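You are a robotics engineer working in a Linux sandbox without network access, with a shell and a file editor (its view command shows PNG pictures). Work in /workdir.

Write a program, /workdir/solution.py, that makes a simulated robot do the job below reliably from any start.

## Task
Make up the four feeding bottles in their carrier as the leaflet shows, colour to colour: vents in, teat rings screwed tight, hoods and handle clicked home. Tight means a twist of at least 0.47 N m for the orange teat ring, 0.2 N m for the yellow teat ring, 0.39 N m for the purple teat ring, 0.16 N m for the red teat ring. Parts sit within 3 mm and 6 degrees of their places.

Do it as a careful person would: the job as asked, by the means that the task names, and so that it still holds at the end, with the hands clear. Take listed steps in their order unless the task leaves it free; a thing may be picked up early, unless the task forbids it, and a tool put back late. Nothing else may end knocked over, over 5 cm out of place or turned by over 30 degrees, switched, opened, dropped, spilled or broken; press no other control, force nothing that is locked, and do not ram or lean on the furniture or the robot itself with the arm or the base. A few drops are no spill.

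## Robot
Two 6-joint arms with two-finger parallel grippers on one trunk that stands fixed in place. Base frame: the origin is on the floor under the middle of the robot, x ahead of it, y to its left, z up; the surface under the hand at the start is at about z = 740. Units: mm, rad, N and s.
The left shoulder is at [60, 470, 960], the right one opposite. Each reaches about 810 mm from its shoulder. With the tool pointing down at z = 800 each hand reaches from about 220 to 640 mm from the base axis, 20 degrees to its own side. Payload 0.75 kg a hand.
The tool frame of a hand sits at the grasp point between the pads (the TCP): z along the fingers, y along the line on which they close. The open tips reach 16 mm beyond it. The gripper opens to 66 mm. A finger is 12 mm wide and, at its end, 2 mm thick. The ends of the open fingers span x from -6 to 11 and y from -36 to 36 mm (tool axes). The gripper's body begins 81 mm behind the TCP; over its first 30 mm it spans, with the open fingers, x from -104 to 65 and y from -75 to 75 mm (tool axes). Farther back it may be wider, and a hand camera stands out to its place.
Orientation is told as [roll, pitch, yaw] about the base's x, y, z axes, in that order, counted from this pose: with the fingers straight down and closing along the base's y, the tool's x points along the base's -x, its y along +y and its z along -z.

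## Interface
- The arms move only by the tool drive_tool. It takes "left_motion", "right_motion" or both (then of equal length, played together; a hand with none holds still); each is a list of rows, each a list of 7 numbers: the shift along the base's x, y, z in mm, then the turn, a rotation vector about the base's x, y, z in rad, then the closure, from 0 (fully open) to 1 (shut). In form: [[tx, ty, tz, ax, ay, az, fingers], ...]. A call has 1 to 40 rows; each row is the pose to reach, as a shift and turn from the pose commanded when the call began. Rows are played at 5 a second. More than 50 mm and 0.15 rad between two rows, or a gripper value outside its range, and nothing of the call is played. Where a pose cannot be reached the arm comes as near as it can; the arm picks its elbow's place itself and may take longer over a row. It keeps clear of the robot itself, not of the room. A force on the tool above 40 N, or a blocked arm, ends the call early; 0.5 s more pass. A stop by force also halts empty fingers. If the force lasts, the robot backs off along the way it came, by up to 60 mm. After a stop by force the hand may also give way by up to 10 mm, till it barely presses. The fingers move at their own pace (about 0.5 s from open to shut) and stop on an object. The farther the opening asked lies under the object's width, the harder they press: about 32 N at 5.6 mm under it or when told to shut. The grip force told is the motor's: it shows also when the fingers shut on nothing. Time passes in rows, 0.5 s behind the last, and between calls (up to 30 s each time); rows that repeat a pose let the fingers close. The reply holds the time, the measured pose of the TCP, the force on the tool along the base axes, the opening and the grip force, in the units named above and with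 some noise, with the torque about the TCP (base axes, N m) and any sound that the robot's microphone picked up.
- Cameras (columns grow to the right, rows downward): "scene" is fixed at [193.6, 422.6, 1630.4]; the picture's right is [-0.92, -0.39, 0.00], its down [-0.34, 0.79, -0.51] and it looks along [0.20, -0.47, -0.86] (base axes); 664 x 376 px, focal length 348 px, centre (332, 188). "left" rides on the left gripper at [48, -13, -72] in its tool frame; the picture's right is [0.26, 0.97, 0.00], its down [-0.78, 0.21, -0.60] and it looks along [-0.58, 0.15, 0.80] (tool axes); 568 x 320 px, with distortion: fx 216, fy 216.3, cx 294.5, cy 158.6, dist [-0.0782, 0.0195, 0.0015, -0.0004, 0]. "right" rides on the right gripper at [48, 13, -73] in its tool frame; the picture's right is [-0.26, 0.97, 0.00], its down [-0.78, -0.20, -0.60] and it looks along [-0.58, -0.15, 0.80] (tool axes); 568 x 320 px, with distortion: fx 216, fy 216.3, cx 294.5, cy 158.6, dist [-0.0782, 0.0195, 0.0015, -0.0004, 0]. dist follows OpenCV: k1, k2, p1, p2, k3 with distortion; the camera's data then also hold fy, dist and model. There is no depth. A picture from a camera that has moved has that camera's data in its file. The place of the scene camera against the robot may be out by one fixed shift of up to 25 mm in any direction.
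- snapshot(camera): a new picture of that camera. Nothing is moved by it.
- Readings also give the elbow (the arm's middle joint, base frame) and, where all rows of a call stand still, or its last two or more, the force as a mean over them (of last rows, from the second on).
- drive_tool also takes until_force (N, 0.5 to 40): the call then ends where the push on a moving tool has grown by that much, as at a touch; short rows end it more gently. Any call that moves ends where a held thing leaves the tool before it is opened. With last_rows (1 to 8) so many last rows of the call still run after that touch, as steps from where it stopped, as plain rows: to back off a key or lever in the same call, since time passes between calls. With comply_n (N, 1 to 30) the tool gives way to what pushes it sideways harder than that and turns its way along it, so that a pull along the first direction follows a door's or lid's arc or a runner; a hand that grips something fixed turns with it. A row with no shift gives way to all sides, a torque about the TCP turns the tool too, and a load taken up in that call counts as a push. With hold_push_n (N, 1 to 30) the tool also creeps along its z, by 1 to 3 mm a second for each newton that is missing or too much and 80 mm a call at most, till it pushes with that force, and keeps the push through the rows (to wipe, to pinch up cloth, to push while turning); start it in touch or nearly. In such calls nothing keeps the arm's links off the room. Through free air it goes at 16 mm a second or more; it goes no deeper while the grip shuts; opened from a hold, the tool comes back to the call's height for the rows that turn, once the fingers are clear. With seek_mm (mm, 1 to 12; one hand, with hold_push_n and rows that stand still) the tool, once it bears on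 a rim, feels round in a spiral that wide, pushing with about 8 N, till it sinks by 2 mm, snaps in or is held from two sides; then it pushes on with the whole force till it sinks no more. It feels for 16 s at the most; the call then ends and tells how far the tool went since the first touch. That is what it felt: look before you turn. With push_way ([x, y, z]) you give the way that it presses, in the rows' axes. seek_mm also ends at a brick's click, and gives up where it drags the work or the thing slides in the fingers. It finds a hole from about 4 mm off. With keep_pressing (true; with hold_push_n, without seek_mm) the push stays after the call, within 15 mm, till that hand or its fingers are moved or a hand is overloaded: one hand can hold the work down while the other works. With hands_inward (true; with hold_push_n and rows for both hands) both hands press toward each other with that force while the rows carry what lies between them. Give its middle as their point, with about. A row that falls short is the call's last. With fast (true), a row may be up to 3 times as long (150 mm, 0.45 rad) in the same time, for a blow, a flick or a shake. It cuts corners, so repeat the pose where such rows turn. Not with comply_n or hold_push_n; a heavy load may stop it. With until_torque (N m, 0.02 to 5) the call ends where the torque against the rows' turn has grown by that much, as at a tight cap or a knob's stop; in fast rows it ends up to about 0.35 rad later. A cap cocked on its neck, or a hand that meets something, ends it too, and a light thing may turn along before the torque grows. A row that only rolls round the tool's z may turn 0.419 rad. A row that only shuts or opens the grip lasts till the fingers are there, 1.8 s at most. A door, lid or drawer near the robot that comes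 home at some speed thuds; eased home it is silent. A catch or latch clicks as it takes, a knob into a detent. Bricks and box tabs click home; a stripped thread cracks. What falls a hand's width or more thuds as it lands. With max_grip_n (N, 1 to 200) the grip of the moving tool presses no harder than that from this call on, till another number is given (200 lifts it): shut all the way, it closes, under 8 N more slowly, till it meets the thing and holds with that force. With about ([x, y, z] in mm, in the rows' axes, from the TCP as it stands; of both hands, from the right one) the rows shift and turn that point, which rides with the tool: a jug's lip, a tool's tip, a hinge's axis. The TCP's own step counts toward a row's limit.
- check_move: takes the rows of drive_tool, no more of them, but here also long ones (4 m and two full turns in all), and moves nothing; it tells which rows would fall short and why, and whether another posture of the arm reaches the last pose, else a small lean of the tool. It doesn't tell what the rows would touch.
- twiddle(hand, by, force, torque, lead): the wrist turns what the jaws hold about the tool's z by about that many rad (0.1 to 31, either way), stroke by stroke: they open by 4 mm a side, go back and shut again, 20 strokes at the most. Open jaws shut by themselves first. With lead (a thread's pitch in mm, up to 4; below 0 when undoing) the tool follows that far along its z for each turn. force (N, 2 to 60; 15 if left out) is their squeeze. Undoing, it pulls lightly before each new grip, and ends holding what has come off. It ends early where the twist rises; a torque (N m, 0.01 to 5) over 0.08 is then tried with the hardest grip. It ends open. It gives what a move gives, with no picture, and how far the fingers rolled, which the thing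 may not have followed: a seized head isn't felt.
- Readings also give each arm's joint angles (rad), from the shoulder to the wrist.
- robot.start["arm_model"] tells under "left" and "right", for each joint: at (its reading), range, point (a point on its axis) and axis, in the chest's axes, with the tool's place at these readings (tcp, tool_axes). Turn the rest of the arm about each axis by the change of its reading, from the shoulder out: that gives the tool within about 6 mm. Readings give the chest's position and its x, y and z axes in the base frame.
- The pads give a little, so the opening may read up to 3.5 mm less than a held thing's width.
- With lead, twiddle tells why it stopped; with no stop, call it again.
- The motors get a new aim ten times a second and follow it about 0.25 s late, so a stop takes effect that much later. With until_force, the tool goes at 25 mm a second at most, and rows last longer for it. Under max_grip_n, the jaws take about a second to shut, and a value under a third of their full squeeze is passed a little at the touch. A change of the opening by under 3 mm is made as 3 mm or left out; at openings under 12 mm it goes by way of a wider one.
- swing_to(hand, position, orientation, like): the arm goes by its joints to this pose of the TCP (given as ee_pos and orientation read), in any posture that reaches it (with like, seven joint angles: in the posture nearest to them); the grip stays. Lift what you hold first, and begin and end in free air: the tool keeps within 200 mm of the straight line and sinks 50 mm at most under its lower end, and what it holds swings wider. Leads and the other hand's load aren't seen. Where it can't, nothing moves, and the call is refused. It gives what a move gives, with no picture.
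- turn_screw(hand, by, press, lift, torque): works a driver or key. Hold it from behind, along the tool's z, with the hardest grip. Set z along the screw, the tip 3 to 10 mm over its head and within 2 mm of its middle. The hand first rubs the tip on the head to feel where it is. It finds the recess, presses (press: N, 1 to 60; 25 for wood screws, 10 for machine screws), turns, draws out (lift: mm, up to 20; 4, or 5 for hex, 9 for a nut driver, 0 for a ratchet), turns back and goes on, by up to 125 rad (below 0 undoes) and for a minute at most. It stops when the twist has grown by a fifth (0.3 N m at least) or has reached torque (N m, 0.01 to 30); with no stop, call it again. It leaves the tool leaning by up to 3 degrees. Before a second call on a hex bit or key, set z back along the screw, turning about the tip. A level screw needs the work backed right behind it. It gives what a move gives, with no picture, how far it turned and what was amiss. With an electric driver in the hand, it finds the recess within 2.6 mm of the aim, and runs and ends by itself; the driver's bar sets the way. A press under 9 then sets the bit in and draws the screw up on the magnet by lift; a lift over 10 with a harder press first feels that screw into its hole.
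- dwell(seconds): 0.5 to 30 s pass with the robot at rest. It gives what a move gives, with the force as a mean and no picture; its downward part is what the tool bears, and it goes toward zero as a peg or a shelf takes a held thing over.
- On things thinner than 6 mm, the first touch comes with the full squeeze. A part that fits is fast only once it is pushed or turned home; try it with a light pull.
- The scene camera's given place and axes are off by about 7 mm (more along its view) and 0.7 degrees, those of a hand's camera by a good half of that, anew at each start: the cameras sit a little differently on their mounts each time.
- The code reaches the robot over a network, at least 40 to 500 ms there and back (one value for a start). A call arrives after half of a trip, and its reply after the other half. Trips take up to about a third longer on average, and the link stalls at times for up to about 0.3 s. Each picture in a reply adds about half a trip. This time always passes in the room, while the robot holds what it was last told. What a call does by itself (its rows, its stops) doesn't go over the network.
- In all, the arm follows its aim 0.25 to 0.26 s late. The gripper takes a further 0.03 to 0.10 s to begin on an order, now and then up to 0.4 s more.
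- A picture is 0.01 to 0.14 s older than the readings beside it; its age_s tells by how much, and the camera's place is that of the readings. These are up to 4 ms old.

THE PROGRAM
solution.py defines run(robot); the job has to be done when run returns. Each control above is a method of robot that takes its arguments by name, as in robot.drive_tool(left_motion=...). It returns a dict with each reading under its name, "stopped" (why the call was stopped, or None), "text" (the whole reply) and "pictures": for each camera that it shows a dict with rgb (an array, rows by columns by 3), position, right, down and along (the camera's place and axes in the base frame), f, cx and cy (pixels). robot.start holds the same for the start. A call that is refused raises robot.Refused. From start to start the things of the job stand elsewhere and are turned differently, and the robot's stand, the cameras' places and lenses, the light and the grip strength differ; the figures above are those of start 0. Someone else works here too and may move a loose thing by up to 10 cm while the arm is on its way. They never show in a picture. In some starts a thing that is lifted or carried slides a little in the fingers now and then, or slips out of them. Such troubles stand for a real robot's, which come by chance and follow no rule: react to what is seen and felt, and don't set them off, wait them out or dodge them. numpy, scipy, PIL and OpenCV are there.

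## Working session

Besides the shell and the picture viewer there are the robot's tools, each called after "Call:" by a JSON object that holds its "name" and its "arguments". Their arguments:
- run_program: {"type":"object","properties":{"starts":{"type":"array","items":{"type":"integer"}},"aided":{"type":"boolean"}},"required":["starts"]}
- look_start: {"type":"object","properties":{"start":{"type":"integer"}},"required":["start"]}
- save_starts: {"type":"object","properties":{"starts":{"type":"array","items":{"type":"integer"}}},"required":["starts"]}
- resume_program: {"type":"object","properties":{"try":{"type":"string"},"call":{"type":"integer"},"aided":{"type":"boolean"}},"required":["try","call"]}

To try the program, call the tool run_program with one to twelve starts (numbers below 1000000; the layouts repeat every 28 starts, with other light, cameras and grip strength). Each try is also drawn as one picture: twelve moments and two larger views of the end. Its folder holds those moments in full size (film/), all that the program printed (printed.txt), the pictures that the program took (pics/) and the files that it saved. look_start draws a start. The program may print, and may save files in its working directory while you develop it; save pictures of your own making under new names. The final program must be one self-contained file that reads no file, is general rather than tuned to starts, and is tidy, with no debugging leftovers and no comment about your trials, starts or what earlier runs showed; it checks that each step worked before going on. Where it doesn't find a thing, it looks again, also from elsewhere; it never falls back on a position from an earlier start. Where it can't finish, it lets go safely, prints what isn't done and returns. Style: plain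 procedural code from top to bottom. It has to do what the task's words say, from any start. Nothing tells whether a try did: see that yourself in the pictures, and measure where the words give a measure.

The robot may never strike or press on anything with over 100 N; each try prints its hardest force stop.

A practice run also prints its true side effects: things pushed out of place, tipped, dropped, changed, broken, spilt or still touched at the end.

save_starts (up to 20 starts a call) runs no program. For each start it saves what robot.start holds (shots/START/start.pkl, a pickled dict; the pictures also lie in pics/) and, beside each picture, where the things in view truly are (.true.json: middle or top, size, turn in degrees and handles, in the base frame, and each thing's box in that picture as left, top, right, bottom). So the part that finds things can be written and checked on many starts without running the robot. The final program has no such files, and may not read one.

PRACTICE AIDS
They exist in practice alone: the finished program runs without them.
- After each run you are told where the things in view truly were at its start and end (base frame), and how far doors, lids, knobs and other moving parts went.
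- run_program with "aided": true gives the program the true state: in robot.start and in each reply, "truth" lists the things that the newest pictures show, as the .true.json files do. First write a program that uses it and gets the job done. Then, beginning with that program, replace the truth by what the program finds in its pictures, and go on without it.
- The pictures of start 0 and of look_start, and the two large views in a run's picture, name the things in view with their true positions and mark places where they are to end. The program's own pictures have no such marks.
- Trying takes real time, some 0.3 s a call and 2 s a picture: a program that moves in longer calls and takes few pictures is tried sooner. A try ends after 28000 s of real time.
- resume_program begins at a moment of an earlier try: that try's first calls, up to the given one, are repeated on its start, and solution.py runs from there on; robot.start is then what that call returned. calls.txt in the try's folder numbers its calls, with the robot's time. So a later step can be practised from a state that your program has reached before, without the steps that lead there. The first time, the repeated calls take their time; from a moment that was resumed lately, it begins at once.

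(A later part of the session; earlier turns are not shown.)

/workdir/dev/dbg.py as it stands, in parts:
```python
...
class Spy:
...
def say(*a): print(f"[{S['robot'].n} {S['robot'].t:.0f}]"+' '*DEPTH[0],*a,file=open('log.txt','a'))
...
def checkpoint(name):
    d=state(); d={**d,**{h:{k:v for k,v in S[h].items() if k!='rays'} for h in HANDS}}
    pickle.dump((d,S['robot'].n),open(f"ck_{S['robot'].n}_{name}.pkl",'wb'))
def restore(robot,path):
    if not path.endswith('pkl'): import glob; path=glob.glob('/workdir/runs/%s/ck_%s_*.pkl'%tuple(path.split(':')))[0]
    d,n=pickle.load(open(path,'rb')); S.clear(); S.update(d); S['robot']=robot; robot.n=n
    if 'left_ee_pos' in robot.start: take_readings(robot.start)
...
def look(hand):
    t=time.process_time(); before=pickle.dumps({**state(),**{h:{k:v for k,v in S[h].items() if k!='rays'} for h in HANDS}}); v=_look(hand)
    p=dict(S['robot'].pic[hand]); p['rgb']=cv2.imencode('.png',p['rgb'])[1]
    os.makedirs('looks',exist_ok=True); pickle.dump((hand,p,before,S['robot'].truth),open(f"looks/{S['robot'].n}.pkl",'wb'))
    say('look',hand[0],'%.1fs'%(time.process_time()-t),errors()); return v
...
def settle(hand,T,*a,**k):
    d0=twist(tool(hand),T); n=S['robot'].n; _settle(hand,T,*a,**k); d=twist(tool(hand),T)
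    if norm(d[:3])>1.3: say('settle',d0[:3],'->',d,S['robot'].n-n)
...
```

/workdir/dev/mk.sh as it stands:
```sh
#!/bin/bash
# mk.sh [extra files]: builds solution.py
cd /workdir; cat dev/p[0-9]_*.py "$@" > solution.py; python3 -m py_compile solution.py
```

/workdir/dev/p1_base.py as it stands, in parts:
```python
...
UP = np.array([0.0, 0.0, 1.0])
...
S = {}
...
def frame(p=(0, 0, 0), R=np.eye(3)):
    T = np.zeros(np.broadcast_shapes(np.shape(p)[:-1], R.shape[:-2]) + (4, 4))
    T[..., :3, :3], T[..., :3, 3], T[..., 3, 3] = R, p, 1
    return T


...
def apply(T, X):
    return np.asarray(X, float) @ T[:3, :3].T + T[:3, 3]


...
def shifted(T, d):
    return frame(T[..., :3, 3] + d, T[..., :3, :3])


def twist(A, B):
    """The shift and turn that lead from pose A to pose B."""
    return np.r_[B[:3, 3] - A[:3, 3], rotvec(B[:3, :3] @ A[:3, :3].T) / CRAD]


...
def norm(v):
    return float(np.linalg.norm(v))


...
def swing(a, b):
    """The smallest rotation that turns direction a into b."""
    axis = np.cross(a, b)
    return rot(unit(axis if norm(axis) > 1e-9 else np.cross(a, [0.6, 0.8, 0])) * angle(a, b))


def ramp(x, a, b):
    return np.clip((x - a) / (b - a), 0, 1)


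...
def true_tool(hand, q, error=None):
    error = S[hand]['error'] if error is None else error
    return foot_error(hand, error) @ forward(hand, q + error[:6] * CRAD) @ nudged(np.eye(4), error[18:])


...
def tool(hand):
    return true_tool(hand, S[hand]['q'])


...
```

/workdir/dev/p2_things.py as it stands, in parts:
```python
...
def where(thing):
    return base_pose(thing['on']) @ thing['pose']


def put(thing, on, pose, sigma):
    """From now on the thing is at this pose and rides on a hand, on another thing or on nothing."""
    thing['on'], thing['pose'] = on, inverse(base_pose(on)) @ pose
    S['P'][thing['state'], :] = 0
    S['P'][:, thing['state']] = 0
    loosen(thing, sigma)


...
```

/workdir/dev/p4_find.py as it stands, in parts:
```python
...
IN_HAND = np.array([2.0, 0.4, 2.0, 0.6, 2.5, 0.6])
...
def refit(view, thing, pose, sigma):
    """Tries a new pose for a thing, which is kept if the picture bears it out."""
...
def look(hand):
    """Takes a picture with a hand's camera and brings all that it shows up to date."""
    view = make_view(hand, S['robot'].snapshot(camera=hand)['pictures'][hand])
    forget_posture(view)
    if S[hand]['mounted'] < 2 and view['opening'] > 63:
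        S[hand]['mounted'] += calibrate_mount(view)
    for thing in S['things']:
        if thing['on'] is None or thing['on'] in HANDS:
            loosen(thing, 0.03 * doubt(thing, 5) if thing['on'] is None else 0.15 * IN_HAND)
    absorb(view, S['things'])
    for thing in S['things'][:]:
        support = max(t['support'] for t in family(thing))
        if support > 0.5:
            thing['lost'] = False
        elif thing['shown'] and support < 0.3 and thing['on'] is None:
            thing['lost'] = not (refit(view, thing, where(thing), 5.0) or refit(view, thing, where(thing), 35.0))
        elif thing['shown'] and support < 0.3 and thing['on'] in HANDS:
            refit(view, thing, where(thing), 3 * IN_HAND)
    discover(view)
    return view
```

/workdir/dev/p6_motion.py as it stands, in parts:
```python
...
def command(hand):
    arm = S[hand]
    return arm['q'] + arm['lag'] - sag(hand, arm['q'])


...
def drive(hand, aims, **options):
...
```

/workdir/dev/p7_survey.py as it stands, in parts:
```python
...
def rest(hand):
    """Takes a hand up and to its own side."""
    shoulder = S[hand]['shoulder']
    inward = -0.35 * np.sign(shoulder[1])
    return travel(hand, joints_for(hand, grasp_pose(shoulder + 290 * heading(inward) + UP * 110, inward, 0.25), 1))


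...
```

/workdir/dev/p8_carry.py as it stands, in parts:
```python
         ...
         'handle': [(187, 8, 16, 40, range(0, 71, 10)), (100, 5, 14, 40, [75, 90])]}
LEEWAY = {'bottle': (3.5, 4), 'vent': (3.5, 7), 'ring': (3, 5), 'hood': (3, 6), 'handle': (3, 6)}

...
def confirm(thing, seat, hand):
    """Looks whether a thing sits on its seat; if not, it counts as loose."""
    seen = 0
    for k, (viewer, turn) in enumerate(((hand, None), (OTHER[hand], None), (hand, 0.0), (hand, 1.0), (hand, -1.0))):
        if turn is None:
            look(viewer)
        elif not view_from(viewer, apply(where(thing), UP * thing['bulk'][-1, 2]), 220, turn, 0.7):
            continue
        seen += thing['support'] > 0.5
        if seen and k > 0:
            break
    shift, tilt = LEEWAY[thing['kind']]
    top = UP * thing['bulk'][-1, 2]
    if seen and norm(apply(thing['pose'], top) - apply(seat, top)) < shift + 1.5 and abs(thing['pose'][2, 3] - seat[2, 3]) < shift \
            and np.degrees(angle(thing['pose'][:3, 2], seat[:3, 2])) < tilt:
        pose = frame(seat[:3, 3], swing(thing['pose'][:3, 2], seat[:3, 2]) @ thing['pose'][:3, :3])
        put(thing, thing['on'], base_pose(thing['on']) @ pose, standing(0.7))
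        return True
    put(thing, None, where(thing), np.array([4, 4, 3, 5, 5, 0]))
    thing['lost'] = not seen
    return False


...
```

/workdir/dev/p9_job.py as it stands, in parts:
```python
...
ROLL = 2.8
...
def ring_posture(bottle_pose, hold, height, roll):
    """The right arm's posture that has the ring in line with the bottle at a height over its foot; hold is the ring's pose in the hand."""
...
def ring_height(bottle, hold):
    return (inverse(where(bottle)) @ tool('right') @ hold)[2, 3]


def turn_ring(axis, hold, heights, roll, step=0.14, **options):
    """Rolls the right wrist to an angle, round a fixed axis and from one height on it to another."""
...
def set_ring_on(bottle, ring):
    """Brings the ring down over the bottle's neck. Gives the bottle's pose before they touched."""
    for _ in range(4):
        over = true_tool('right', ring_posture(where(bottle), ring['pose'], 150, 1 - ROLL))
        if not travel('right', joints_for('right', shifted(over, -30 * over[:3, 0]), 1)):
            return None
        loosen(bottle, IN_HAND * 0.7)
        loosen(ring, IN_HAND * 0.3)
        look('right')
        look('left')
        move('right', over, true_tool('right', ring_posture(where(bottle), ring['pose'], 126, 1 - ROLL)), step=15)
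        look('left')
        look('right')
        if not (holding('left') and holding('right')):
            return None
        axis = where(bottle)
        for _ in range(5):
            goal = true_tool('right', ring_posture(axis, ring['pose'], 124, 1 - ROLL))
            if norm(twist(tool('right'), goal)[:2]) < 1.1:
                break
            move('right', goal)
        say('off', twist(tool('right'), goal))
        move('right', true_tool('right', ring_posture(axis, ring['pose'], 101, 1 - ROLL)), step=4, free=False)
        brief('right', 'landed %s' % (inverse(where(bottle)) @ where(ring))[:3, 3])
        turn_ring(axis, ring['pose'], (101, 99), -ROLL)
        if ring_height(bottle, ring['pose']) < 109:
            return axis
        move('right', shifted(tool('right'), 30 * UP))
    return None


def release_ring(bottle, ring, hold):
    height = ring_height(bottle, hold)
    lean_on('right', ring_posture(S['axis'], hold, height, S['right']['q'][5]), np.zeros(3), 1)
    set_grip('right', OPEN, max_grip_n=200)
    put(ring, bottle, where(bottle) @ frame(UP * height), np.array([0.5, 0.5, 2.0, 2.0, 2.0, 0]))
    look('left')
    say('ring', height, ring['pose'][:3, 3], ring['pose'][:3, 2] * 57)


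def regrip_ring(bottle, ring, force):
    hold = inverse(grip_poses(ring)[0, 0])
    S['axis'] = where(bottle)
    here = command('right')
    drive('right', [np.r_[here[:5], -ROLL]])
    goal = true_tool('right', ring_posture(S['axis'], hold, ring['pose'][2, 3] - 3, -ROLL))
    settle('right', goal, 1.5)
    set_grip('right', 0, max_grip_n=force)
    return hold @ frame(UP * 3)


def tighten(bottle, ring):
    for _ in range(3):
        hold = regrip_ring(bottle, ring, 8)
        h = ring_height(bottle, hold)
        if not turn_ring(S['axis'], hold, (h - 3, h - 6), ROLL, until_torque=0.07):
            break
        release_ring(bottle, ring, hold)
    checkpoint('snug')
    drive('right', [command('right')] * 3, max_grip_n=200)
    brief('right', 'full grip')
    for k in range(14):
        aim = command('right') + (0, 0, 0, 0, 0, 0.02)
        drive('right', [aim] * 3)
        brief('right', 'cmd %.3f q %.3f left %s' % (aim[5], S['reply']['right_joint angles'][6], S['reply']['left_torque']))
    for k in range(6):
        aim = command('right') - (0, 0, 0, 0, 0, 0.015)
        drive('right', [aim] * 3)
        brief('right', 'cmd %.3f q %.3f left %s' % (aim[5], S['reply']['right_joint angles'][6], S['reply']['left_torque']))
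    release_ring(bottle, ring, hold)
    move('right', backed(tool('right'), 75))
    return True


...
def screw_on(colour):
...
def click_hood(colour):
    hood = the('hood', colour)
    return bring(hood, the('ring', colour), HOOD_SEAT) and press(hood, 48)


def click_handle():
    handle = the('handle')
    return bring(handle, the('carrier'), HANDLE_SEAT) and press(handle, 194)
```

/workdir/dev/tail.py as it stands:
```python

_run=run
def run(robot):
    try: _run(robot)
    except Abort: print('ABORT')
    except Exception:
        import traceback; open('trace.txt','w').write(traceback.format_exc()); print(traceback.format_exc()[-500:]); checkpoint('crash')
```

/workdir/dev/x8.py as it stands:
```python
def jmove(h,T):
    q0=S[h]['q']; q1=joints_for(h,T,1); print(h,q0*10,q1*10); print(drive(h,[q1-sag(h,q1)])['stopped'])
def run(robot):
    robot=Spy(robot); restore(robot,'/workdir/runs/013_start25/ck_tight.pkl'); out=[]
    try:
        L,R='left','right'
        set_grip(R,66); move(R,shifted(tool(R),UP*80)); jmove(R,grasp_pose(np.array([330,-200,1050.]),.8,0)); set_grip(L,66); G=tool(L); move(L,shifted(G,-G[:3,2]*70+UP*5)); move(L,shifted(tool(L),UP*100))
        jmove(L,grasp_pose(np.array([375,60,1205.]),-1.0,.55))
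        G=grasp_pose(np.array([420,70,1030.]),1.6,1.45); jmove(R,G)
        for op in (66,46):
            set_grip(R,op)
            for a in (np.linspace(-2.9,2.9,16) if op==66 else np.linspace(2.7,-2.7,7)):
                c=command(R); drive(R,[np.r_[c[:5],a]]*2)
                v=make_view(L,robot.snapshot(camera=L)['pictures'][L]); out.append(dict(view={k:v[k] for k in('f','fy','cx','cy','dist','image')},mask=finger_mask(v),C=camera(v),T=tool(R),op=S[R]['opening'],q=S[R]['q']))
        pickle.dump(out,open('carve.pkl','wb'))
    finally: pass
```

View /workdir/v/a.png

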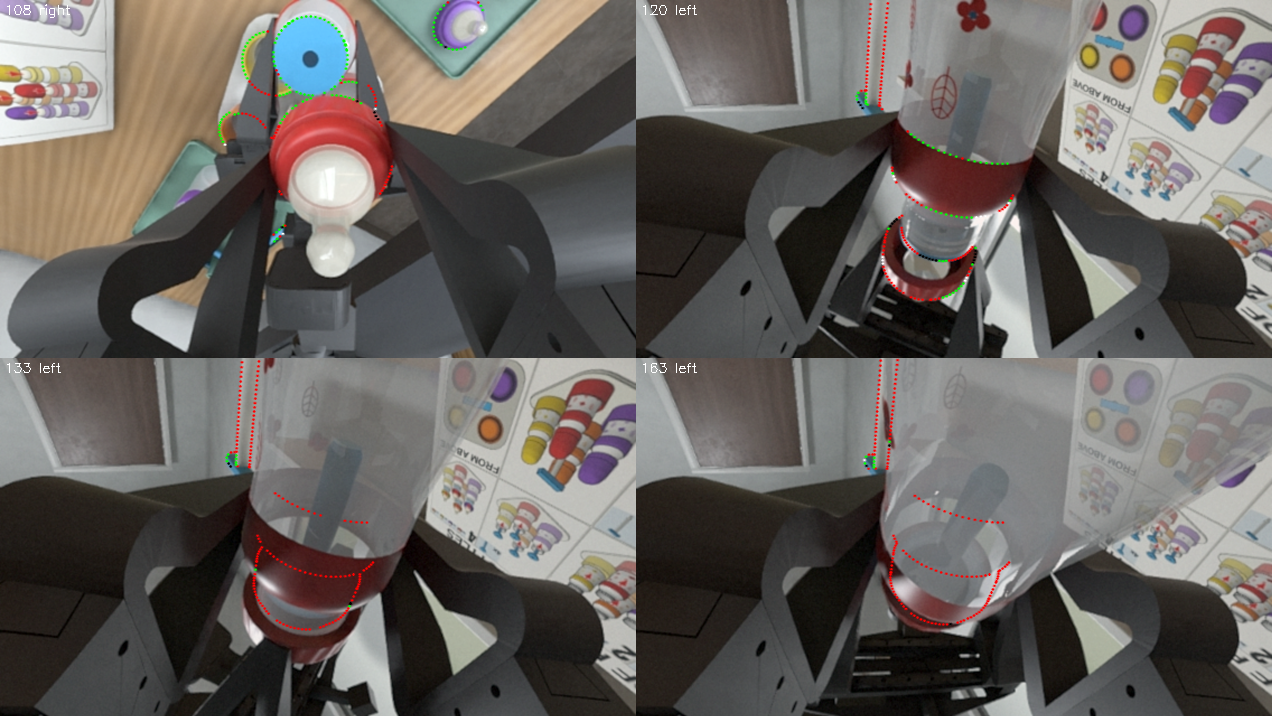

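```bash
cd /workdir; wc -l runs/01[2-8]*/printed.txt; for r in 014 015 016 017; do echo == $r; tail -32 runs/${r}_start25/printed.txt | cut -c1-170 | awk 'NR%2==0'; done | head -80; grep -n "88\|tilt\|side" dev/x7.py dev/x8.py dev/x6.py | head -20 | cut -c1-200
```

```text
   27 runs/012_start25/printed.txt
   38 runs/013_start25/printed.txt
   56 runs/014_start25/printed.txt
   23 runs/015_start25/printed.txt
    3 runs/016_start25/printed.txt
    6 runs/017_start25/printed.txt
    6 runs/018_start25/printed.txt
  159 total
== 014
     settle [16.  23.4 24.6  3.8 -3.  -0.2] -> [14.9 23.8 21.6  3.2 -2.2  0.2]
    truth purple teat ring [379.0, 25.0, 874.0] yaw -41.0 tilt 0 [845.0, 902.0]
checkpoint hoodover 201
[203] down 8 102.0 t=253.6 p=[416.1  -4.  955.6] yaw=58 F=[6.4, 8.4, 0.1] T=[-0.13, 0.02, 0.04] op=0.0 gf=25.9  stops so far: 6, the hardest at 45 N
    truth purple hood [453.0, -265.0, 768.0] yaw 92.0 tilt 0 [744.0, 792.0]
[207] down 20 90.0 t=257.6 p=[416.   -4.7 943.6] yaw=58 F=[6.4, 11.2, 0.3] T=[-0.09, 0.03, 0.05] op=0.0 gf=25.9  stops so far: 6, the hardest at 45 N
    truth purple hood [453.0, -265.0, 768.0] yaw 92.0 tilt 0 [744.0, 792.0]
[211] down 32 77.9 t=261.5 p=[416.3  -5.  931.6] yaw=58 F=[7.6, 11.0, 0.8] T=[-0.07, -0.01, 0.04] op=0.0 gf=25.7  stops so far: 6, the hardest at 45 N
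    truth purple hood [453.0, -265.0, 768.0] yaw 92.0 tilt 0 [744.0, 792.0]
[215] down 44 66.7 t=265.4 p=[416.3  -5.9 920.5] yaw=58 F=[3.9, 5.3, 0.3] T=[-0.03, -0.01, 0.05] op=0.0 gf=25.7  stops so far: 6, the hardest at 45 N
    truth purple hood [453.0, -265.0, 768.0] yaw 92.0 tilt 0 [744.0, 792.0]
[219] down 56 54.0 t=269.2 p=[416.   -6.1 907.8] yaw=58 F=[6.5, 10.7, 0.8] T=[-0.08, 0.02, 0.06] op=0.0 gf=25.3  stops so far: 6, the hardest at 45 N
    truth purple hood [453.0, -265.0, 768.0] yaw 92.0 tilt 0 [744.0, 792.0]
[223] down 68 41.8 t=273.1 p=[415.8  -6.7 895.5] yaw=58 F=[7.8, 10.0, 0.0] T=[-0.06, 0.05, 0.06] op=0.0 gf=25.5  stops so far: 6, the hardest at 45 N
    truth purple teat ring [379.0, 25.0, 874.0] yaw -41.0 tilt 0 [845.0, 902.0]
checkpoint hoodon 225
== 015
Traceback (most recent call last):
  File "solution.py", line 869, in jmove
    reply = take_readings(S['robot'].drive_tool(**{hand + '_motion': rows}, **options))
  File "solution.py", line 836, in f
== 016
right [10.   9.5  2.4  0.8 17.9 -4. ] [ 9.8  5.8  7.1  0.8 16.8 -4.2]
== 017
None
None
None
```

```bash
cd /workdir; grep -v truth runs/013_start25/printed.txt | cut -c1-150 | tail -22; grep -v truth runs/012_start25/printed.txt | cut -c1-150 | tail -12; grep -n "grasp_pose" dev/x[4-7].py | cut -c1-220 | head
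```

```text
q5 -0.60 lag 0.005 z 868.1 [0.02, 0.33, 0.14] [-0.07, -0.27, -0.11] [-7.6, -10.3, -0.7] 
q5 -0.10 lag 0.006 z 867.6 [-0.1, 0.42, 0.1] [-0.12, -0.21, -0.11] [3.0, 5.3, 5.8] 
q5 0.40 lag 0.009 z 867.7 [0.08, 0.09, 0.12] [0.0, -0.04, -0.04] [-6.1, -6.9, 0.2] 
q5 0.90 lag 0.014 z 867.3 [-0.25, 0.12, 0.1] [0.15, -0.05, -0.09] [2.9, 7.9, 5.6] 
q5 1.40 lag 0.014 z 866.8 [-0.3, 0.04, 0.1] [0.2, -0.12, 0.0] [5.4, 7.5, 5.2] 
q5 1.89 lag 0.017 z 866.4 [-0.26, 0.04, 0.14] [0.19, -0.12, -0.01] [4.7, 9.6, 4.7] 
q5 2.40 lag 0.013 z 866.1 [0.04, -0.12, 0.13] [0.31, -0.07, -0.03] [1.2, 3.6, 1.2] 
     settle [ 0.7 -3.5 -6.1 -1.2  0.7  0. ] -> [-1.4  0.9  2.7 -0.2  0.  -0.7]
     settle [-1.4  0.9  2.7 -0.2  0.  -0.7] -> [-1.7 -1.9  2.  -0.9  0.5 -0.5]
[151] shut t=187.1 p=[386.3  20.9 863.5] yaw=-159 F=[1.66, 0.8, 0.58] T=[-0.02, 0.15, 0.06] op=46.6 gf=32.6 
q5 -2.10 lag 0.015 z 863.1 [-0.11, -0.09, 0.12] [0.25, 0.15, -0.04] [1.4, 0.6, 1.2] 
q5 -1.59 lag 0.009 z 863.1 [-0.17, 0.02, 0.11] [0.11, -0.03, -0.08] [-2.2, -4.6, -0.2] 
q5 -1.11 lag 0.023 z 862.8 [-0.28, 0.36, 0.59] [-0.13, -0.22, -0.48] [2.4, 3.1, 6.5] 
checkpoint snug 155
[156] q5 -1.028 lag 0.025 L [0.11, -0.07, -0.61] t=192.2 p=[384.4  20.  862.7] yaw=112 F=[4.2, 2.7, 4.0] T=[-0.24, 0.24, 0.75] op=46.6 gf=32.9 
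[158] q5 -0.953 lag 0.030 L [-0.1, 0.0, -0.7] t=193.5 p=[384.   20.  863.1] yaw=108 F=[-3.4, -6.5, 0.1] T=[-0.13, 0.08, 0.84] op=46.6 gf=33.0 
[159] q5 -0.870 lag 0.027 L [-0.17, -0.11, -0.76] t=194.5 p=[383.8  20.3 863. ] yaw=103 F=[1.3, -0.2, 0.6] T=[-0.19, 0.19, 0.83] op=46.6 gf=32.9 
[160] q5 -0.783 lag 0.020 L [-0.08, -0.15, -0.5] t=195.5 p=[383.2  21.9 862.7] yaw=98 F=[2.8, 3.5, 1.4] T=[-0.29, 0.24, 0.64] op=46.4 gf=32.5 
[162] q5 -0.707 lag 0.024 L [0.09, -0.03, -0.49] t=196.8 p=[380.7  22.4 863.2] yaw=94 F=[-7.6, -12.0, -0.7] T=[-0.07, 0.02, 0.56] op=46.4 gf=33.3 
[163] q5 -0.628 lag 0.025 L [-0.04, -0.06, -0.56] t=197.8 p=[380.   23.9 863.3] yaw=90 F=[-5.0, -8.1, -0.3] T=[-0.04, 0.02, 0.59] op=46.4 gf=32.9 
[164] q5 -0.561 lag 0.038 L [-0.14, -0.03, -0.9] t=198.8 p=[378.9  24.8 863.3] yaw=86 F=[-0.4, -0.8, 0.1] T=[-0.07, 0.11, 0.98] op=46.6 gf=32.9 
checkpoint tight 165
    reply = drive(hand, aims_for(hand, part[1:] + part[-1:]), **options)
  File "solution.py", line 782, in drive
    reply = take_readings(S['robot'].drive_tool(**{hand + '_motion': rows}, **options))
                          ~~~~~~~~~~~~~~~~~~~~~^^^^^^^^^^^^^^^^^^^^^^^^^^^^^^^^^^^^^^^
  File "solution.py", line 836, in f
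    r=getattr(s.r,name)(**k); s.n+=1
           ~~~~~~~~~~~~^^
Refused: row 1 steps farther than a row can; nothing moved
dev/x4.py:10:        q0=joints_for(h,grasp_pose(np.array(P,float),outward(h,P),tilt),qc)
dev/x4.py:20:      q0=joints_for(h,grasp_pose(np.array([330,sg*330,1020.]),0,0),qc); go([qc+(q0-qc)*k/14 for k in range(1,15)])
dev/x5.py:10:        G=grasp_pose(where(b)[:3,3]+UP*58,-1.1,1.4)
dev/x5.py:12:        G=grasp_pose(where(b)[:3,3]+UP*58,-1.1,1.4)
dev/x7.py:8:        q0=S[R]['q']; p=where(h)[:3,3]; q1=joints_for(R,grasp_pose(p+UP*230,np.pi/2,0)); print(q1)
dev/x7.py:10:        settle(R,grasp_pose(where(h)[:3,3]+UP*90,np.pi/2,0),2); look(R); tell('hood','handle')
dev/x7.py:11:        G=grasp_pose(where(h)[:3,3]+UP*24,np.pi/2,0); move(R,G,step=15); settle(R,G); set_grip(R,0); brief(R,'hood'); hold(h,R)
dev/x7.py:13:        want=grasp_pose(where(b)[:3,3]+UP*(24+170),outward(R,where(b)[:3,3]),0.0); move(R,shifted(want,UP*20)); look(R); look(L)
```

```bash
cd /workdir/dev; ls ../runs/024_start25/*.pkl | xargs -n1 basename | paste -sd' '; python3 - <<'EOF'
def sub(f,a,b,n=1):
    s=open(f).read(); assert s.count(a)>=1,(f,a); open(f,'w').write(s.replace(a,b) if n==0 else s.replace(a,b,n))
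sub('p9_job.py',"1 - ROLL","-ROLL",0)
sub('p9_job.py',"""        turn_ring(axis, ring['pose'], (101, 99), -ROLL)
        if ring_height(bottle, ring['pose']) < 109:""","""        if ring_height(bottle, ring['pose']) < 112:""")
sub('p9_job.py',"""    height = ring_height(bottle, hold)
    lean_on""","""    height = ring_height(bottle, hold)
    moved = (tool('right') @ hold)[:3, 3] - apply(where(bottle), UP * height)
    put(bottle, 'left', shifted(where(bottle), moved * ramp(norm(moved), 2, 5)), IN_HAND * (1 + norm(moved) / 8))
    lean_on""")
sub('p9_job.py',"""    look('left')
    say('ring', height""","""    look('right')
    look('left')
    say('ring', height""")
sub('p9_job.py',"""    S['axis'] = where(bottle)
    here = command('right')
    drive('right', [np.r_[here[:5], -ROLL]])
    goal = true_tool('right', ring_posture(S['axis'], hold, ring['pose'][2, 3] - 3, -ROLL))
    settle('right', goal, 1.5)
""","""    drive('right', [np.r_[command('right')[:5], -ROLL]])
    look('right')
    S['axis'] = where(bottle)
    goal = true_tool('right', ring_posture(S['axis'], hold, ring['pose'][2, 3] - 3, -ROLL))
    settle('right', goal, 1.5)
    say('regrip off', twist(tool('right'), goal))
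""")
sub('p9_job.py',"np.array([0.5, 0.5, 2.0, 2.0, 2.0, 0])","np.array([0.3, 0.3, 1.5, 1.0, 1.0, 0])")
sub('p9_job.py',"for k in range(14):\n        aim = command('right') + (0, 0, 0, 0, 0, 0.02)","for k in range(14):\n        aim = command('right') + (0, 0, 0, 0, 0, 0.025)")
sub('p4_find.py',"            refit(view, thing, where(thing), 3 * IN_HAND)","            any(refit(view, thing, where(thing), scale * IN_HAND) for scale in (2, 6))")
sub('p8_carry.py',"abs(thing['pose'][2, 3] - seat[2, 3]) < shift \\","-shift < thing['pose'][2, 3] - seat[2, 3] < shift + proud \\")
sub('p8_carry.py',"norm(apply(thing['pose'], top) - apply(seat, top)) < shift + 1.5","norm((apply(thing['pose'], top) - apply(seat, top))[:2]) < shift + 1.5")
sub('p8_carry.py',"    shift, tilt = LEEWAY[thing['kind']]\n","    shift, tilt, proud = LEEWAY[thing['kind']]\n")
sub('p8_carry.py',"{'bottle': (3.5, 4), 'vent': (3.5, 7), 'ring': (3, 5), 'hood': (3, 6), 'handle': (3, 6)}","{'bottle': (3.5, 4, 0), 'vent': (3.5, 7, 0), 'ring': (3, 5, 0), 'hood': (3, 8, 6), 'handle': (5, 6, 6)}")
sub('p8_carry.py',"pose = frame(seat[:3, 3], swing(thing['pose'][:3, 2], seat[:3, 2]) @ thing['pose'][:3, :3])","pose = frame(seat[:3, 3] + UP * np.clip(thing['pose'][2, 3] - seat[2, 3], 0, proud), swing(thing['pose'][:3, 2], seat[:3, 2]) @ thing['pose'][:3, :3])")
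EOF
cat > x14.py <<'EOF'
def run(robot):
    robot=Spy(robot); restore(robot,'024_start25:106'); LIMIT[:]=[560,5]
    print(screw_on('red')); print(click_hood('red')); print(click_handle()); rest('left'); rest('right'); checkpoint('end')
EOF
cd ..; dev/mk.sh dev/dbg.py dev/x14.py dev/tail.py
```

```text
ck_106_station.pkl ck_139_snug.pkl ck_24_seat_bottle.pkl ck_24_surveyed.pkl ck_264_abort.pkl ck_264_click_handle.pkl ck_55_fit_vent.pkl ck_80_screw_ring.pkl
```

Call:
{"name": "resume_program", "arguments": {"try": "024_start25", "call": 106, "aided": true}}

```text
start 25: the program ran to its end; ended at 409 s after 163 calls; force stops 0; side effects: none; picture: runs/025_start25/film.png
truly, at the start (base frame, mm): bottle carrier middle [428.0, -18.0, 758.0], turned -82.0 degrees; orange banded bottle middle [481.0, 211.0, 800.0], turned -97.0 degrees; vent tube middle [413.0, 363.0, 755.0], turned 44.0 degrees; yellow banded bottle middle [498.0, 342.0, 800.0], turned -97.0 degrees; vent tube middle [404.0, 318.0, 755.0], turned -90.0 degrees; purple banded bottle middle [473.0, 146.0, 800.0], turned -97.0 degrees; vent tube middle [337.0, 211.0, 755.0], turned 165.0 degrees; red banded bottle middle [489.0, 277.0, 800.0], turned -97.0 degrees; vent tube middle [368.0, 159.0, 781.0], turned 83.0 degrees; orange teat ring middle [345.0, -269.0, 772.0], turned 90.0 degrees; orange hood middle [428.0, -401.0, 768.0], turned 90.0 degrees; yellow teat ring middle [344.0, -401.0, 772.0], turned 90.0 degrees; yellow hood middle [428.0, -335.0, 768.0], turned 90.0 degrees; purple teat ring middle [345.0, -203.0, 772.0], turned 90.0 degrees; purple hood middle [429.0, -269.0, 768.0], turned 90.0 degrees; red teat ring middle [344.0, -335.0, 772.0], turned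 90.0 degrees
truly, at the end (base frame, mm): bottle carrier middle [426.0, -19.0, 758.0], turned -83.0 degrees; orange banded bottle middle [480.0, 211.0, 800.0], turned -97.0 degrees; vent tube middle [412.0, 364.0, 755.0], turned 44.0 degrees; yellow banded bottle middle [497.0, 342.0, 800.0], turned -98.0 degrees; vent tube middle [404.0, 319.0, 755.0], turned -90.0 degrees; purple banded bottle middle [472.0, 146.0, 800.0], turned -97.0 degrees; red banded bottle middle [388.0, -69.0, 802.0], turned -123.0 degrees; vent tube middle [388.0, -70.0, 825.0], turned 91.0 degrees; orange teat ring middle [345.0, -269.0, 772.0], turned 90.0 degrees; orange hood middle [428.0, -401.0, 768.0], turned 90.0 degrees; yellow teat ring middle [344.0, -401.0, 772.0], turned 90.0 degrees; yellow hood middle [428.0, -335.0, 768.0], turned 90.0 degrees; purple teat ring middle [345.0, -203.0, 772.0], turned 90.0 degrees; purple hood middle [429.0, -269.0, 768.0], turned 90.0 degrees; red teat ring middle [388.0, -69.0, 874.0], turned 79.0 degrees; red hood middle [388.0, -69.0, 883.0], turned 104.0 degrees
True
False
False
```

```bash
cd /workdir; ls dev runs; wc -l dev/p*_*.py; cat dev/lg.sh; cat dev/mk.sh
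```

```text
dev:
cal_006_start25.pkl
cal_006_start26.pkl
cal_006_start3.pkl
cal_b006_start25.pkl
cal_b006_start26.pkl
cal_b006_start3.pkl
dbg.py
dv.py
eng.py
fit0.py
kin.py
lg.sh
lk.py
mk.sh
mont.py
p1_base.py
p2_things.py
p3_vision.py
p4_find.py
p5_plan.py
p6_motion.py
p7_survey.py
p8_carry.py
p9_job.py
t1.py
t10.py
t10_0.pkl
t10_1.pkl
t11.py
t12.py
t13.py
t14.py
t15.py
t16.py
t17.py
t18.py
t19.py
t2.py
t20.py
t21.py
t22.py
t23.py
t24.py
t25.py
t26.py
t27.py
t28.py
t29.py
t3.pkl
t3.py
t30.py
t31.py
t4.py
t5.py
t6.py
t7.py
t8.py
t9.pkl
t9.py
tail.py
vox.npy
x1.py
x10.py
x11.py
x12.py
x13.py
x14.py
x2.py
x3.py
x4.py
x5.py
x6.py
x7.py
x8.py
x9.py
xlib.py

runs:
003_start25
004_start25
005_start25
006_start25
006_start26
006_start3
007_start25
008_start25
008_start3
009_start25
010_start25
011_start25
012_start25
013_start25
014_start25
015_start25
016_start25
017_start25
018_start25
019_start0
019_start22
020_start0
020_start22
020_start25
021_start25
021_start3
022_start25
022_start3
023_start3
024_start25
024_start3
025_start25
  208 dev/p1_base.py
  159 dev/p2_things.py
  396 dev/p3_vision.py
  152 dev/p4_find.py
  211 dev/p5_plan.py
  184 dev/p6_motion.py
   79 dev/p7_survey.py
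  282 dev/p8_carry.py
  235 dev/p9_job.py
 1906 total
#!/bin/bash
# lg.sh run from to [exclude regex]
d=/workdir/runs/${1/_/_start}
awk -v a=$2 -v b=$3 '{n=substr($1,2)+0} n>=a&&n<=b' $d/log.txt | grep -Ev "${4:-^\$}" | sed -E 's/ +/ /g; s/\[ /[/g; s/ \]/]/g' | cut -c1-${W:-260}
#!/bin/bash
# mk.sh [extra files]: builds solution.py
cd /workdir; cat dev/p[0-9]_*.py "$@" > solution.py; python3 -m py_compile solution.py
```

```bash
cd /workdir; cat dev/p1_base.py dev/p2_things.py
```

```text
"""Make up four feeding bottles in their carrier: bottles, vents, teat rings, hoods, handle.

The hand cameras fit the known shapes of the parts; one filter holds the poses of all parts together with the
errors of both arms. Lengths are in mm; in six-vectors (shift, turn) the turn is in hundredths of a radian.
"""
import os
os.environ["OPENBLAS_NUM_THREADS"] = "1"
import cv2
import numpy as np
from scipy.ndimage import map_coordinates
from scipy.sparse.csgraph import dijkstra
from scipy.spatial.transform import Rotation

HANDS = ('left', 'right')
OTHER = {'left': 'right', 'right': 'left'}
JOINTS = [0, 1, 3, 4, 5, 6]
CRAD = 0.01
TABLE, TRAY = 740.0, 744.0
OPEN = 66.0
UP = np.array([0.0, 0.0, 1.0])
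DOWN_TOOL = np.diag([-1.0, 1.0, -1.0])

S = {}


# ---------------------------------------------------------------- poses

def rot(v):
    return cv2.Rodrigues(np.array(v, float))[0]


def rotvec(R):
    return Rotation.from_matrix(R).as_rotvec()


def plane_turn(a, i, j):
    R = np.zeros(np.shape(a) + (3, 3))
    R[..., i, i] = R[..., j, j] = np.cos(a)
    R[..., j, i] = np.sin(a)
    R[..., i, j] = -R[..., j, i]
    R[..., 3 - i - j, 3 - i - j] = 1
    return R


def rot_y(a):
    return plane_turn(a, 2, 0)


def rot_z(a):
    return plane_turn(a, 0, 1)


def frame(p=(0, 0, 0), R=np.eye(3)):
    T = np.zeros(np.broadcast_shapes(np.shape(p)[:-1], R.shape[:-2]) + (4, 4))
    T[..., :3, :3], T[..., :3, 3], T[..., 3, 3] = R, p, 1
    return T


def inverse(T):
    return frame(-T[:3, 3] @ T[:3, :3], T[:3, :3].T)


def apply(T, X):
    return np.asarray(X, float) @ T[:3, :3].T + T[:3, 3]


def nudged(T, d):
    return frame(T[:3, 3] + d[:3], rot(d[3:] * CRAD) @ T[:3, :3])


def shifted(T, d):
    return frame(T[..., :3, 3] + d, T[..., :3, :3])


def twist(A, B):
    """The shift and turn that lead from pose A to pose B."""
    return np.r_[B[:3, 3] - A[:3, 3], rotvec(B[:3, :3] @ A[:3, :3].T) / CRAD]


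def lever(r):
    """Carries a twist over to a point that lies r away."""
    M = np.eye(6)
    M[:3, 3:] = CRAD * np.array([[0, r[2], -r[1]], [-r[2], 0, r[0]], [r[1], -r[0], 0]])
    return M


def norm(v):
    return float(np.linalg.norm(v))


def unit(v):
    return np.asarray(v, float) / (norm(v) + 1e-12)


def heading(a):
    return np.array([np.cos(a), np.sin(a), 0.0])


def wrap(a):
    return (a + np.pi) % (2 * np.pi) - np.pi


def angle(a, b):
    return float(np.arccos(np.clip(unit(a) @ unit(b), -1, 1)))


def swing(a, b):
    """The smallest rotation that turns direction a into b."""
    axis = np.cross(a, b)
    return rot(unit(axis if norm(axis) > 1e-9 else np.cross(a, [0.6, 0.8, 0])) * angle(a, b))


def ramp(x, a, b):
    return np.clip((x - a) / (b - a), 0, 1)


# ---------------------------------------------------------------- arms

# Errors of an arm: joint zeros, its foot, the camera's mount, and what is left over near the present posture.
ARM_SIGMA = np.array([2, 2, 3, 6, 4, 6, 5, 5, 5, 1, 1, 0.5, 3.5, 3, 4.5, 0.4, 0.4, 0.4, 0.6, 0.6, 0.6, 0.25, 0.25, 0.25])
ARM_STATE = {'left': slice(0, 24), 'right': slice(24, 48)}


def read_pose(reply, hand):
    return frame(reply[hand + '_ee_pos'], Rotation.from_euler('xyz', reply[hand + '_orientation']).as_matrix() @ DOWN_TOOL)


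def picture_pose(picture):
    u, _, vt = np.linalg.svd(np.array([picture['right'], picture['down'], picture['along']], float).T)
    return frame(picture['position'], u @ vt)


def make_arm(start, hand):
    model = start['arm_model'][hand]
    point, at = np.array(model['point']), model['at']
    upper = point[3] - point[1]
    return dict(shoulder=point[1] + start['chest position'], sign=np.sign(model['axis'][0][2]),
                upper=norm(upper), fore=norm(point[5] - point[3]), tool=norm(model['tcp'] - point[5]),
                bend=angle(upper, UP) * np.sign(np.cross(UP, upper) @ model['axis'][1]) - at[1],
                limits=np.array(model['range'])[JOINTS], error=np.zeros(24), looked=None, closure=0.0, lag=np.zeros(6), mounted=0)


def links(hand, q):
    """The elbow, the wrist and the tool's axes at joint angles q."""
    arm = S[hand]
    q = np.moveaxis(q, -1, 0)
    turn = rot_z(arm['sign'] * q[0])
    forearm = turn @ rot_y(q[1] + q[2])
    elbow = arm['shoulder'] + arm['upper'] * (turn @ rot_y(q[1] + arm['bend']))[..., 2]
    R = forearm @ rot_z(arm['sign'] * q[3]) @ rot_y(q[4]) @ rot_z(arm['sign'] * q[5])
    return elbow, elbow + arm['fore'] * forearm[..., 2], R


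def forward(hand, q):
    """The tool's pose that the robot reads at joint angles q."""
    _, wrist, R = links(hand, q)
    return frame(wrist + S[hand]['tool'] * R[..., 2], R)


def backward(hand, T, side):
    """The joint angles for a pose as it is read, the wrist bent to the side that this sign tells; stretched if too far."""
    arm = S[hand]
    x, y, z = np.moveaxis(T[..., :3, 3] - arm['tool'] * T[..., :3, 2] - arm['shoulder'], -1, 0)
    u, f = arm['upper'], arm['fore']
    azimuth = np.arctan2(y, x)
    elbow = np.arccos(np.clip((x * x + y * y + z * z - u * u - f * f) / (2 * u * f), -1, 1))
    a = np.arctan2(np.hypot(x, y), z) - np.arctan2(f * np.sin(elbow), u + f * np.cos(elbow))
    M = rot_y(-a - elbow) @ rot_z(-azimuth) @ T[..., :3, :3]
    side = np.copysign(1, side)
    return np.stack([arm['sign'] * azimuth, a - arm['bend'], elbow + arm['bend'],
                     arm['sign'] * np.arctan2(side * M[..., 1, 2], side * M[..., 0, 2]),
                     side * np.arccos(np.clip(M[..., 2, 2], -1, 1)),
                     arm['sign'] * np.arctan2(side * M[..., 2, 1], -side * M[..., 2, 0])], -1)


def foot_error(hand, error):
    shoulder = frame(S[hand]['shoulder'])
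    return nudged(shoulder, error[6:12]) @ inverse(shoulder)


def true_tool(hand, q, error=None):
    error = S[hand]['error'] if error is None else error
    return foot_error(hand, error) @ forward(hand, q + error[:6] * CRAD) @ nudged(np.eye(4), error[18:])


def true_camera(hand, q, error=None):
    error = S[hand]['error'] if error is None else error
    return true_tool(hand, q, error) @ nudged(S[hand]['mount'], error[12:18])


def joints_for(hand, T, side):
    """The joint readings at which the tool truly has pose T."""
    error = S[hand]['error']
    plain = inverse(foot_error(hand, error)) @ T @ inverse(nudged(np.eye(4), error[18:]))
    return backward(hand, plain, side) - error[:6] * CRAD


def tool(hand):
    return true_tool(hand, S[hand]['q'])


def take_readings(reply):
    S['reply'] = reply
    for hand in HANDS:
        S[hand]['q'] = backward(hand, read_pose(reply, hand), reply[hand + '_joint angles'][JOINTS[4]])
        S[hand]['opening'] = reply[hand + '_opening']
    return reply


# ---------------------------------------------------------------- the things

COLOURS = ('red', 'orange', 'yellow', 'purple')
SHADES = COLOURS + ('blue', 'white', 'green', 'clear')
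SOCKETS = {'yellow': (45, 45), 'orange': (-45, 45), 'purple': (-45, -45), 'red': (45, -45)}
ROW = (-99, -33, 33, 99)
ROWS = {'bottle': 50.5, 'ring': -62.0, 'hood': 22.0}
PEGS = {'left': [(-55, y) for y in ROW], 'right': [(82, 0)]}


def piece(profile, shades, sharp=None, place=None):
    """A body of revolution: (radius, height) corners, a shade for each side, and the corners that give clean edges."""
    profile = np.array(profile, float)
    shades = [shades] * (len(profile) - 1) if isinstance(shades, str) else shades
    return dict(profile=profile, shades=np.array([SHADES.index(s) for s in shades]),
                sharp=range(len(profile)) if sharp is None else sharp, place=np.eye(4) if place is None else place)


def shape(kind, colour):
    if kind == 'socket':
        return [piece([(29.5, 5), (29.7, 30), (31.4, 36), (27.3, 36), (25.8, 30), (25.6, 5)], colour, [2, 3])]
    if kind == 'carrier':
        sockets = [dict(shape('socket', c)[0], place=frame((*xy, 0))) for c, xy in SOCKETS.items()]
        return sockets + [piece([(10, 4), (10, 36), (5.5, 36), (5.5, 10)], 'white', [])]
    if kind == 'bottle':
        return [piece([(0, 0), (24.8, 0), (24.8, 60.5), (24.8, 82.4), (18, 97), (18, 112), (0, 112)],
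                      ['clear', 'clear', colour, 'clear', 'clear', 'clear'], [2, 3])]
    if kind == 'vent':
        return [piece([(0, 0), (5, 0), (5, 57), (14, 65), (14, 71.5), (17.9, 71.5), (17.9, 74.5), (0, 74.5)], 'blue')]
    if kind == 'ring':
        return [piece([(0, 0), (23.3, 0), (23.6, 13), (20.8, 13), (20.8, 19), (17.5, 22.1), (15, 22.1)], colour, [1, 2, 4, 5]),
                piece([(16, 20), (15, 32), (7, 41), (7, 54), (0, 57)], 'clear', [])]
    if kind == 'hood':
        return [piece([(0, 0), (22.6, 0), (22.4, 20), (20.2, 35), (17, 43.5), (9.5, 47.4), (0, 47.9)], colour)]
    if kind == 'tray':
        return [piece([(8.5, 0), (8.5, 36), (0, 36)], 'green', [], frame((*xy, 0))) for xy in PEGS[colour]]
    return [piece([(0, -36), (6, -36), (8, -33), (8, 33), (6, 36), (0, 36)], 'blue', place=frame((0, 0, 187), rot_y(np.pi / 2))),
            piece([(0, 0), (5, 0), (5, 36), (10, 36), (10, 41), (7, 46), (7, 181)], 'white', [5, 6])]


def cylinder(r, a, b):
    """A row of: middle, axis, radius, half length, rounding."""
    a, b = (np.array(p if np.ndim(p) else (0, 0, p), float) for p in (a, b))
    return np.r_[(a + b) / 2, unit(b - a), r, norm(b - a) / 2, 0]


def bulk(kind, colour):
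    """The room that a thing takes up."""
    if kind == 'carrier':
        parts = [(31.5, (*xy, 0), (*xy, 36)) for xy in SOCKETS.values()] + [(10, 0, 36), (105, 0, 5)]
    elif kind == 'tray':
        corners = [(108, 138, 6), (-108, 138, 6), (-108, -138, 6), (108, -138, 6)]
        parts = [(9, (*xy, 0), (*xy, 36)) for xy in PEGS[colour]] + [(4, corners[k - 1], corners[k]) for k in range(4)]
    else:
        parts = {'bottle': [(25, 0, 85), (22.5, 85, 92), (19.5, 92, 112)], 'vent': [(5, 0, 60), (14, 60, 71), (18, 71, 74.5)],
                 'ring': [(23.8, 0, 14), (21, 14, 22), (16, 22, 36), (8, 36, 57)], 'hood': [(23, 0, 30), (21, 30, 42), (16, 42, 48)],
                 'handle': [(7.5, 0, 181), (10, 36, 42), (8.5, (-36, 0, 187), (36, 0, 187))]}[kind]
    return np.array([cylinder(*part) for part in parts])


def standing(xy, yaw=0.0):
    """How unsure the pose of a thing that stands on something is."""
    return np.array([xy, xy, 0.3, 0.3, 0.3, yaw])


def add_thing(kind, colour, pose, sigma):
    n = len(S['P'])
    free = [k for k in range(48, n + 1, 6) if all(t['state'].start != k for t in S['things'])][0]
    S['P'] = np.pad(S['P'], (0, 6 * (free == n)))
    thing = dict(kind=kind, colour=colour, state=slice(free, free + 6), pieces=shape(kind, colour), bulk=bulk(kind, colour),
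                 name=colour + ' ' + kind if colour else kind, support=0.0, shown=False, lost=False)
    S['things'].append(thing)
    put(thing, None, pose, sigma)
    return thing


def drop_thing(thing):
    S['things'] = [t for t in S['things'] if t is not thing]


def things(kind, colour=None):
    return [t for t in S['things'] if t['kind'] == kind and colour in (None, t['colour'])]


def the(kind, colour=None):
    return next(iter(things(kind, colour)), None)


def among(thing, some):
    return any(thing is t for t in some)


def riders(on):
    return [t for t in S['things'] if t['on'] is on or (on in HANDS and t['on'] == on)]


def family(thing):
    return [thing] + [t for rider in riders(thing) for t in family(rider)]


def held_by(hand):
    return next(iter(riders(hand)), None)


def base_pose(on):
    return np.eye(4) if on is None else tool(on) if on in HANDS else where(on)


def where(thing):
    return base_pose(thing['on']) @ thing['pose']


def put(thing, on, pose, sigma):
    """From now on the thing is at this pose and rides on a hand, on another thing or on nothing."""
    thing['on'], thing['pose'] = on, inverse(base_pose(on)) @ pose
    S['P'][thing['state'], :] = 0
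    S['P'][:, thing['state']] = 0
    loosen(thing, sigma)


def loosen(thing, sigma):
    """Adds doubt about a thing's pose; sigma is told along the axes of what it rides on."""
    S['P'][thing['state'], thing['state']] += np.diag(np.square(sigma))


def arm_jacobian(pose_of, hand, q):
    error = S[hand]['error']
    T = pose_of(hand, q, error)
    J = np.zeros((6, len(S['P'])))
    for k, step in enumerate(np.eye(24) * 1e-3):
        D = pose_of(hand, q, error + step)
        W = D[:3, :3] @ T[:3, :3].T
        J[:, ARM_STATE[hand].start + k] = np.r_[D[:3, 3] - T[:3, 3], np.array([W[2, 1], W[0, 2], W[1, 0]]) / CRAD] / 1e-3
    return J


def thing_jacobian(thing):
    on = thing['on']
    base = base_pose(on)
    if on is None:
        J = np.zeros((6, len(S['P'])))
    else:
        J = arm_jacobian(true_tool, on, S[on]['q']) if on in HANDS else thing_jacobian(on)
        J = lever(base[:3, :3] @ thing['pose'][:3, 3]) @ J
    J[:, thing['state']] = np.kron(np.eye(2), base[:3, :3])
    return J


def save_state():
    return {h: S[h]['error'].copy() for h in HANDS}, [t['pose'] for t in S['things']]


def set_state(saved, change):
    for hand in HANDS:
        S[hand]['error'] = saved[0][hand] + change[ARM_STATE[hand]]
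    for thing, pose in zip(S['things'], saved[1]):
        thing['pose'] = nudged(pose, change[thing['state']])
```

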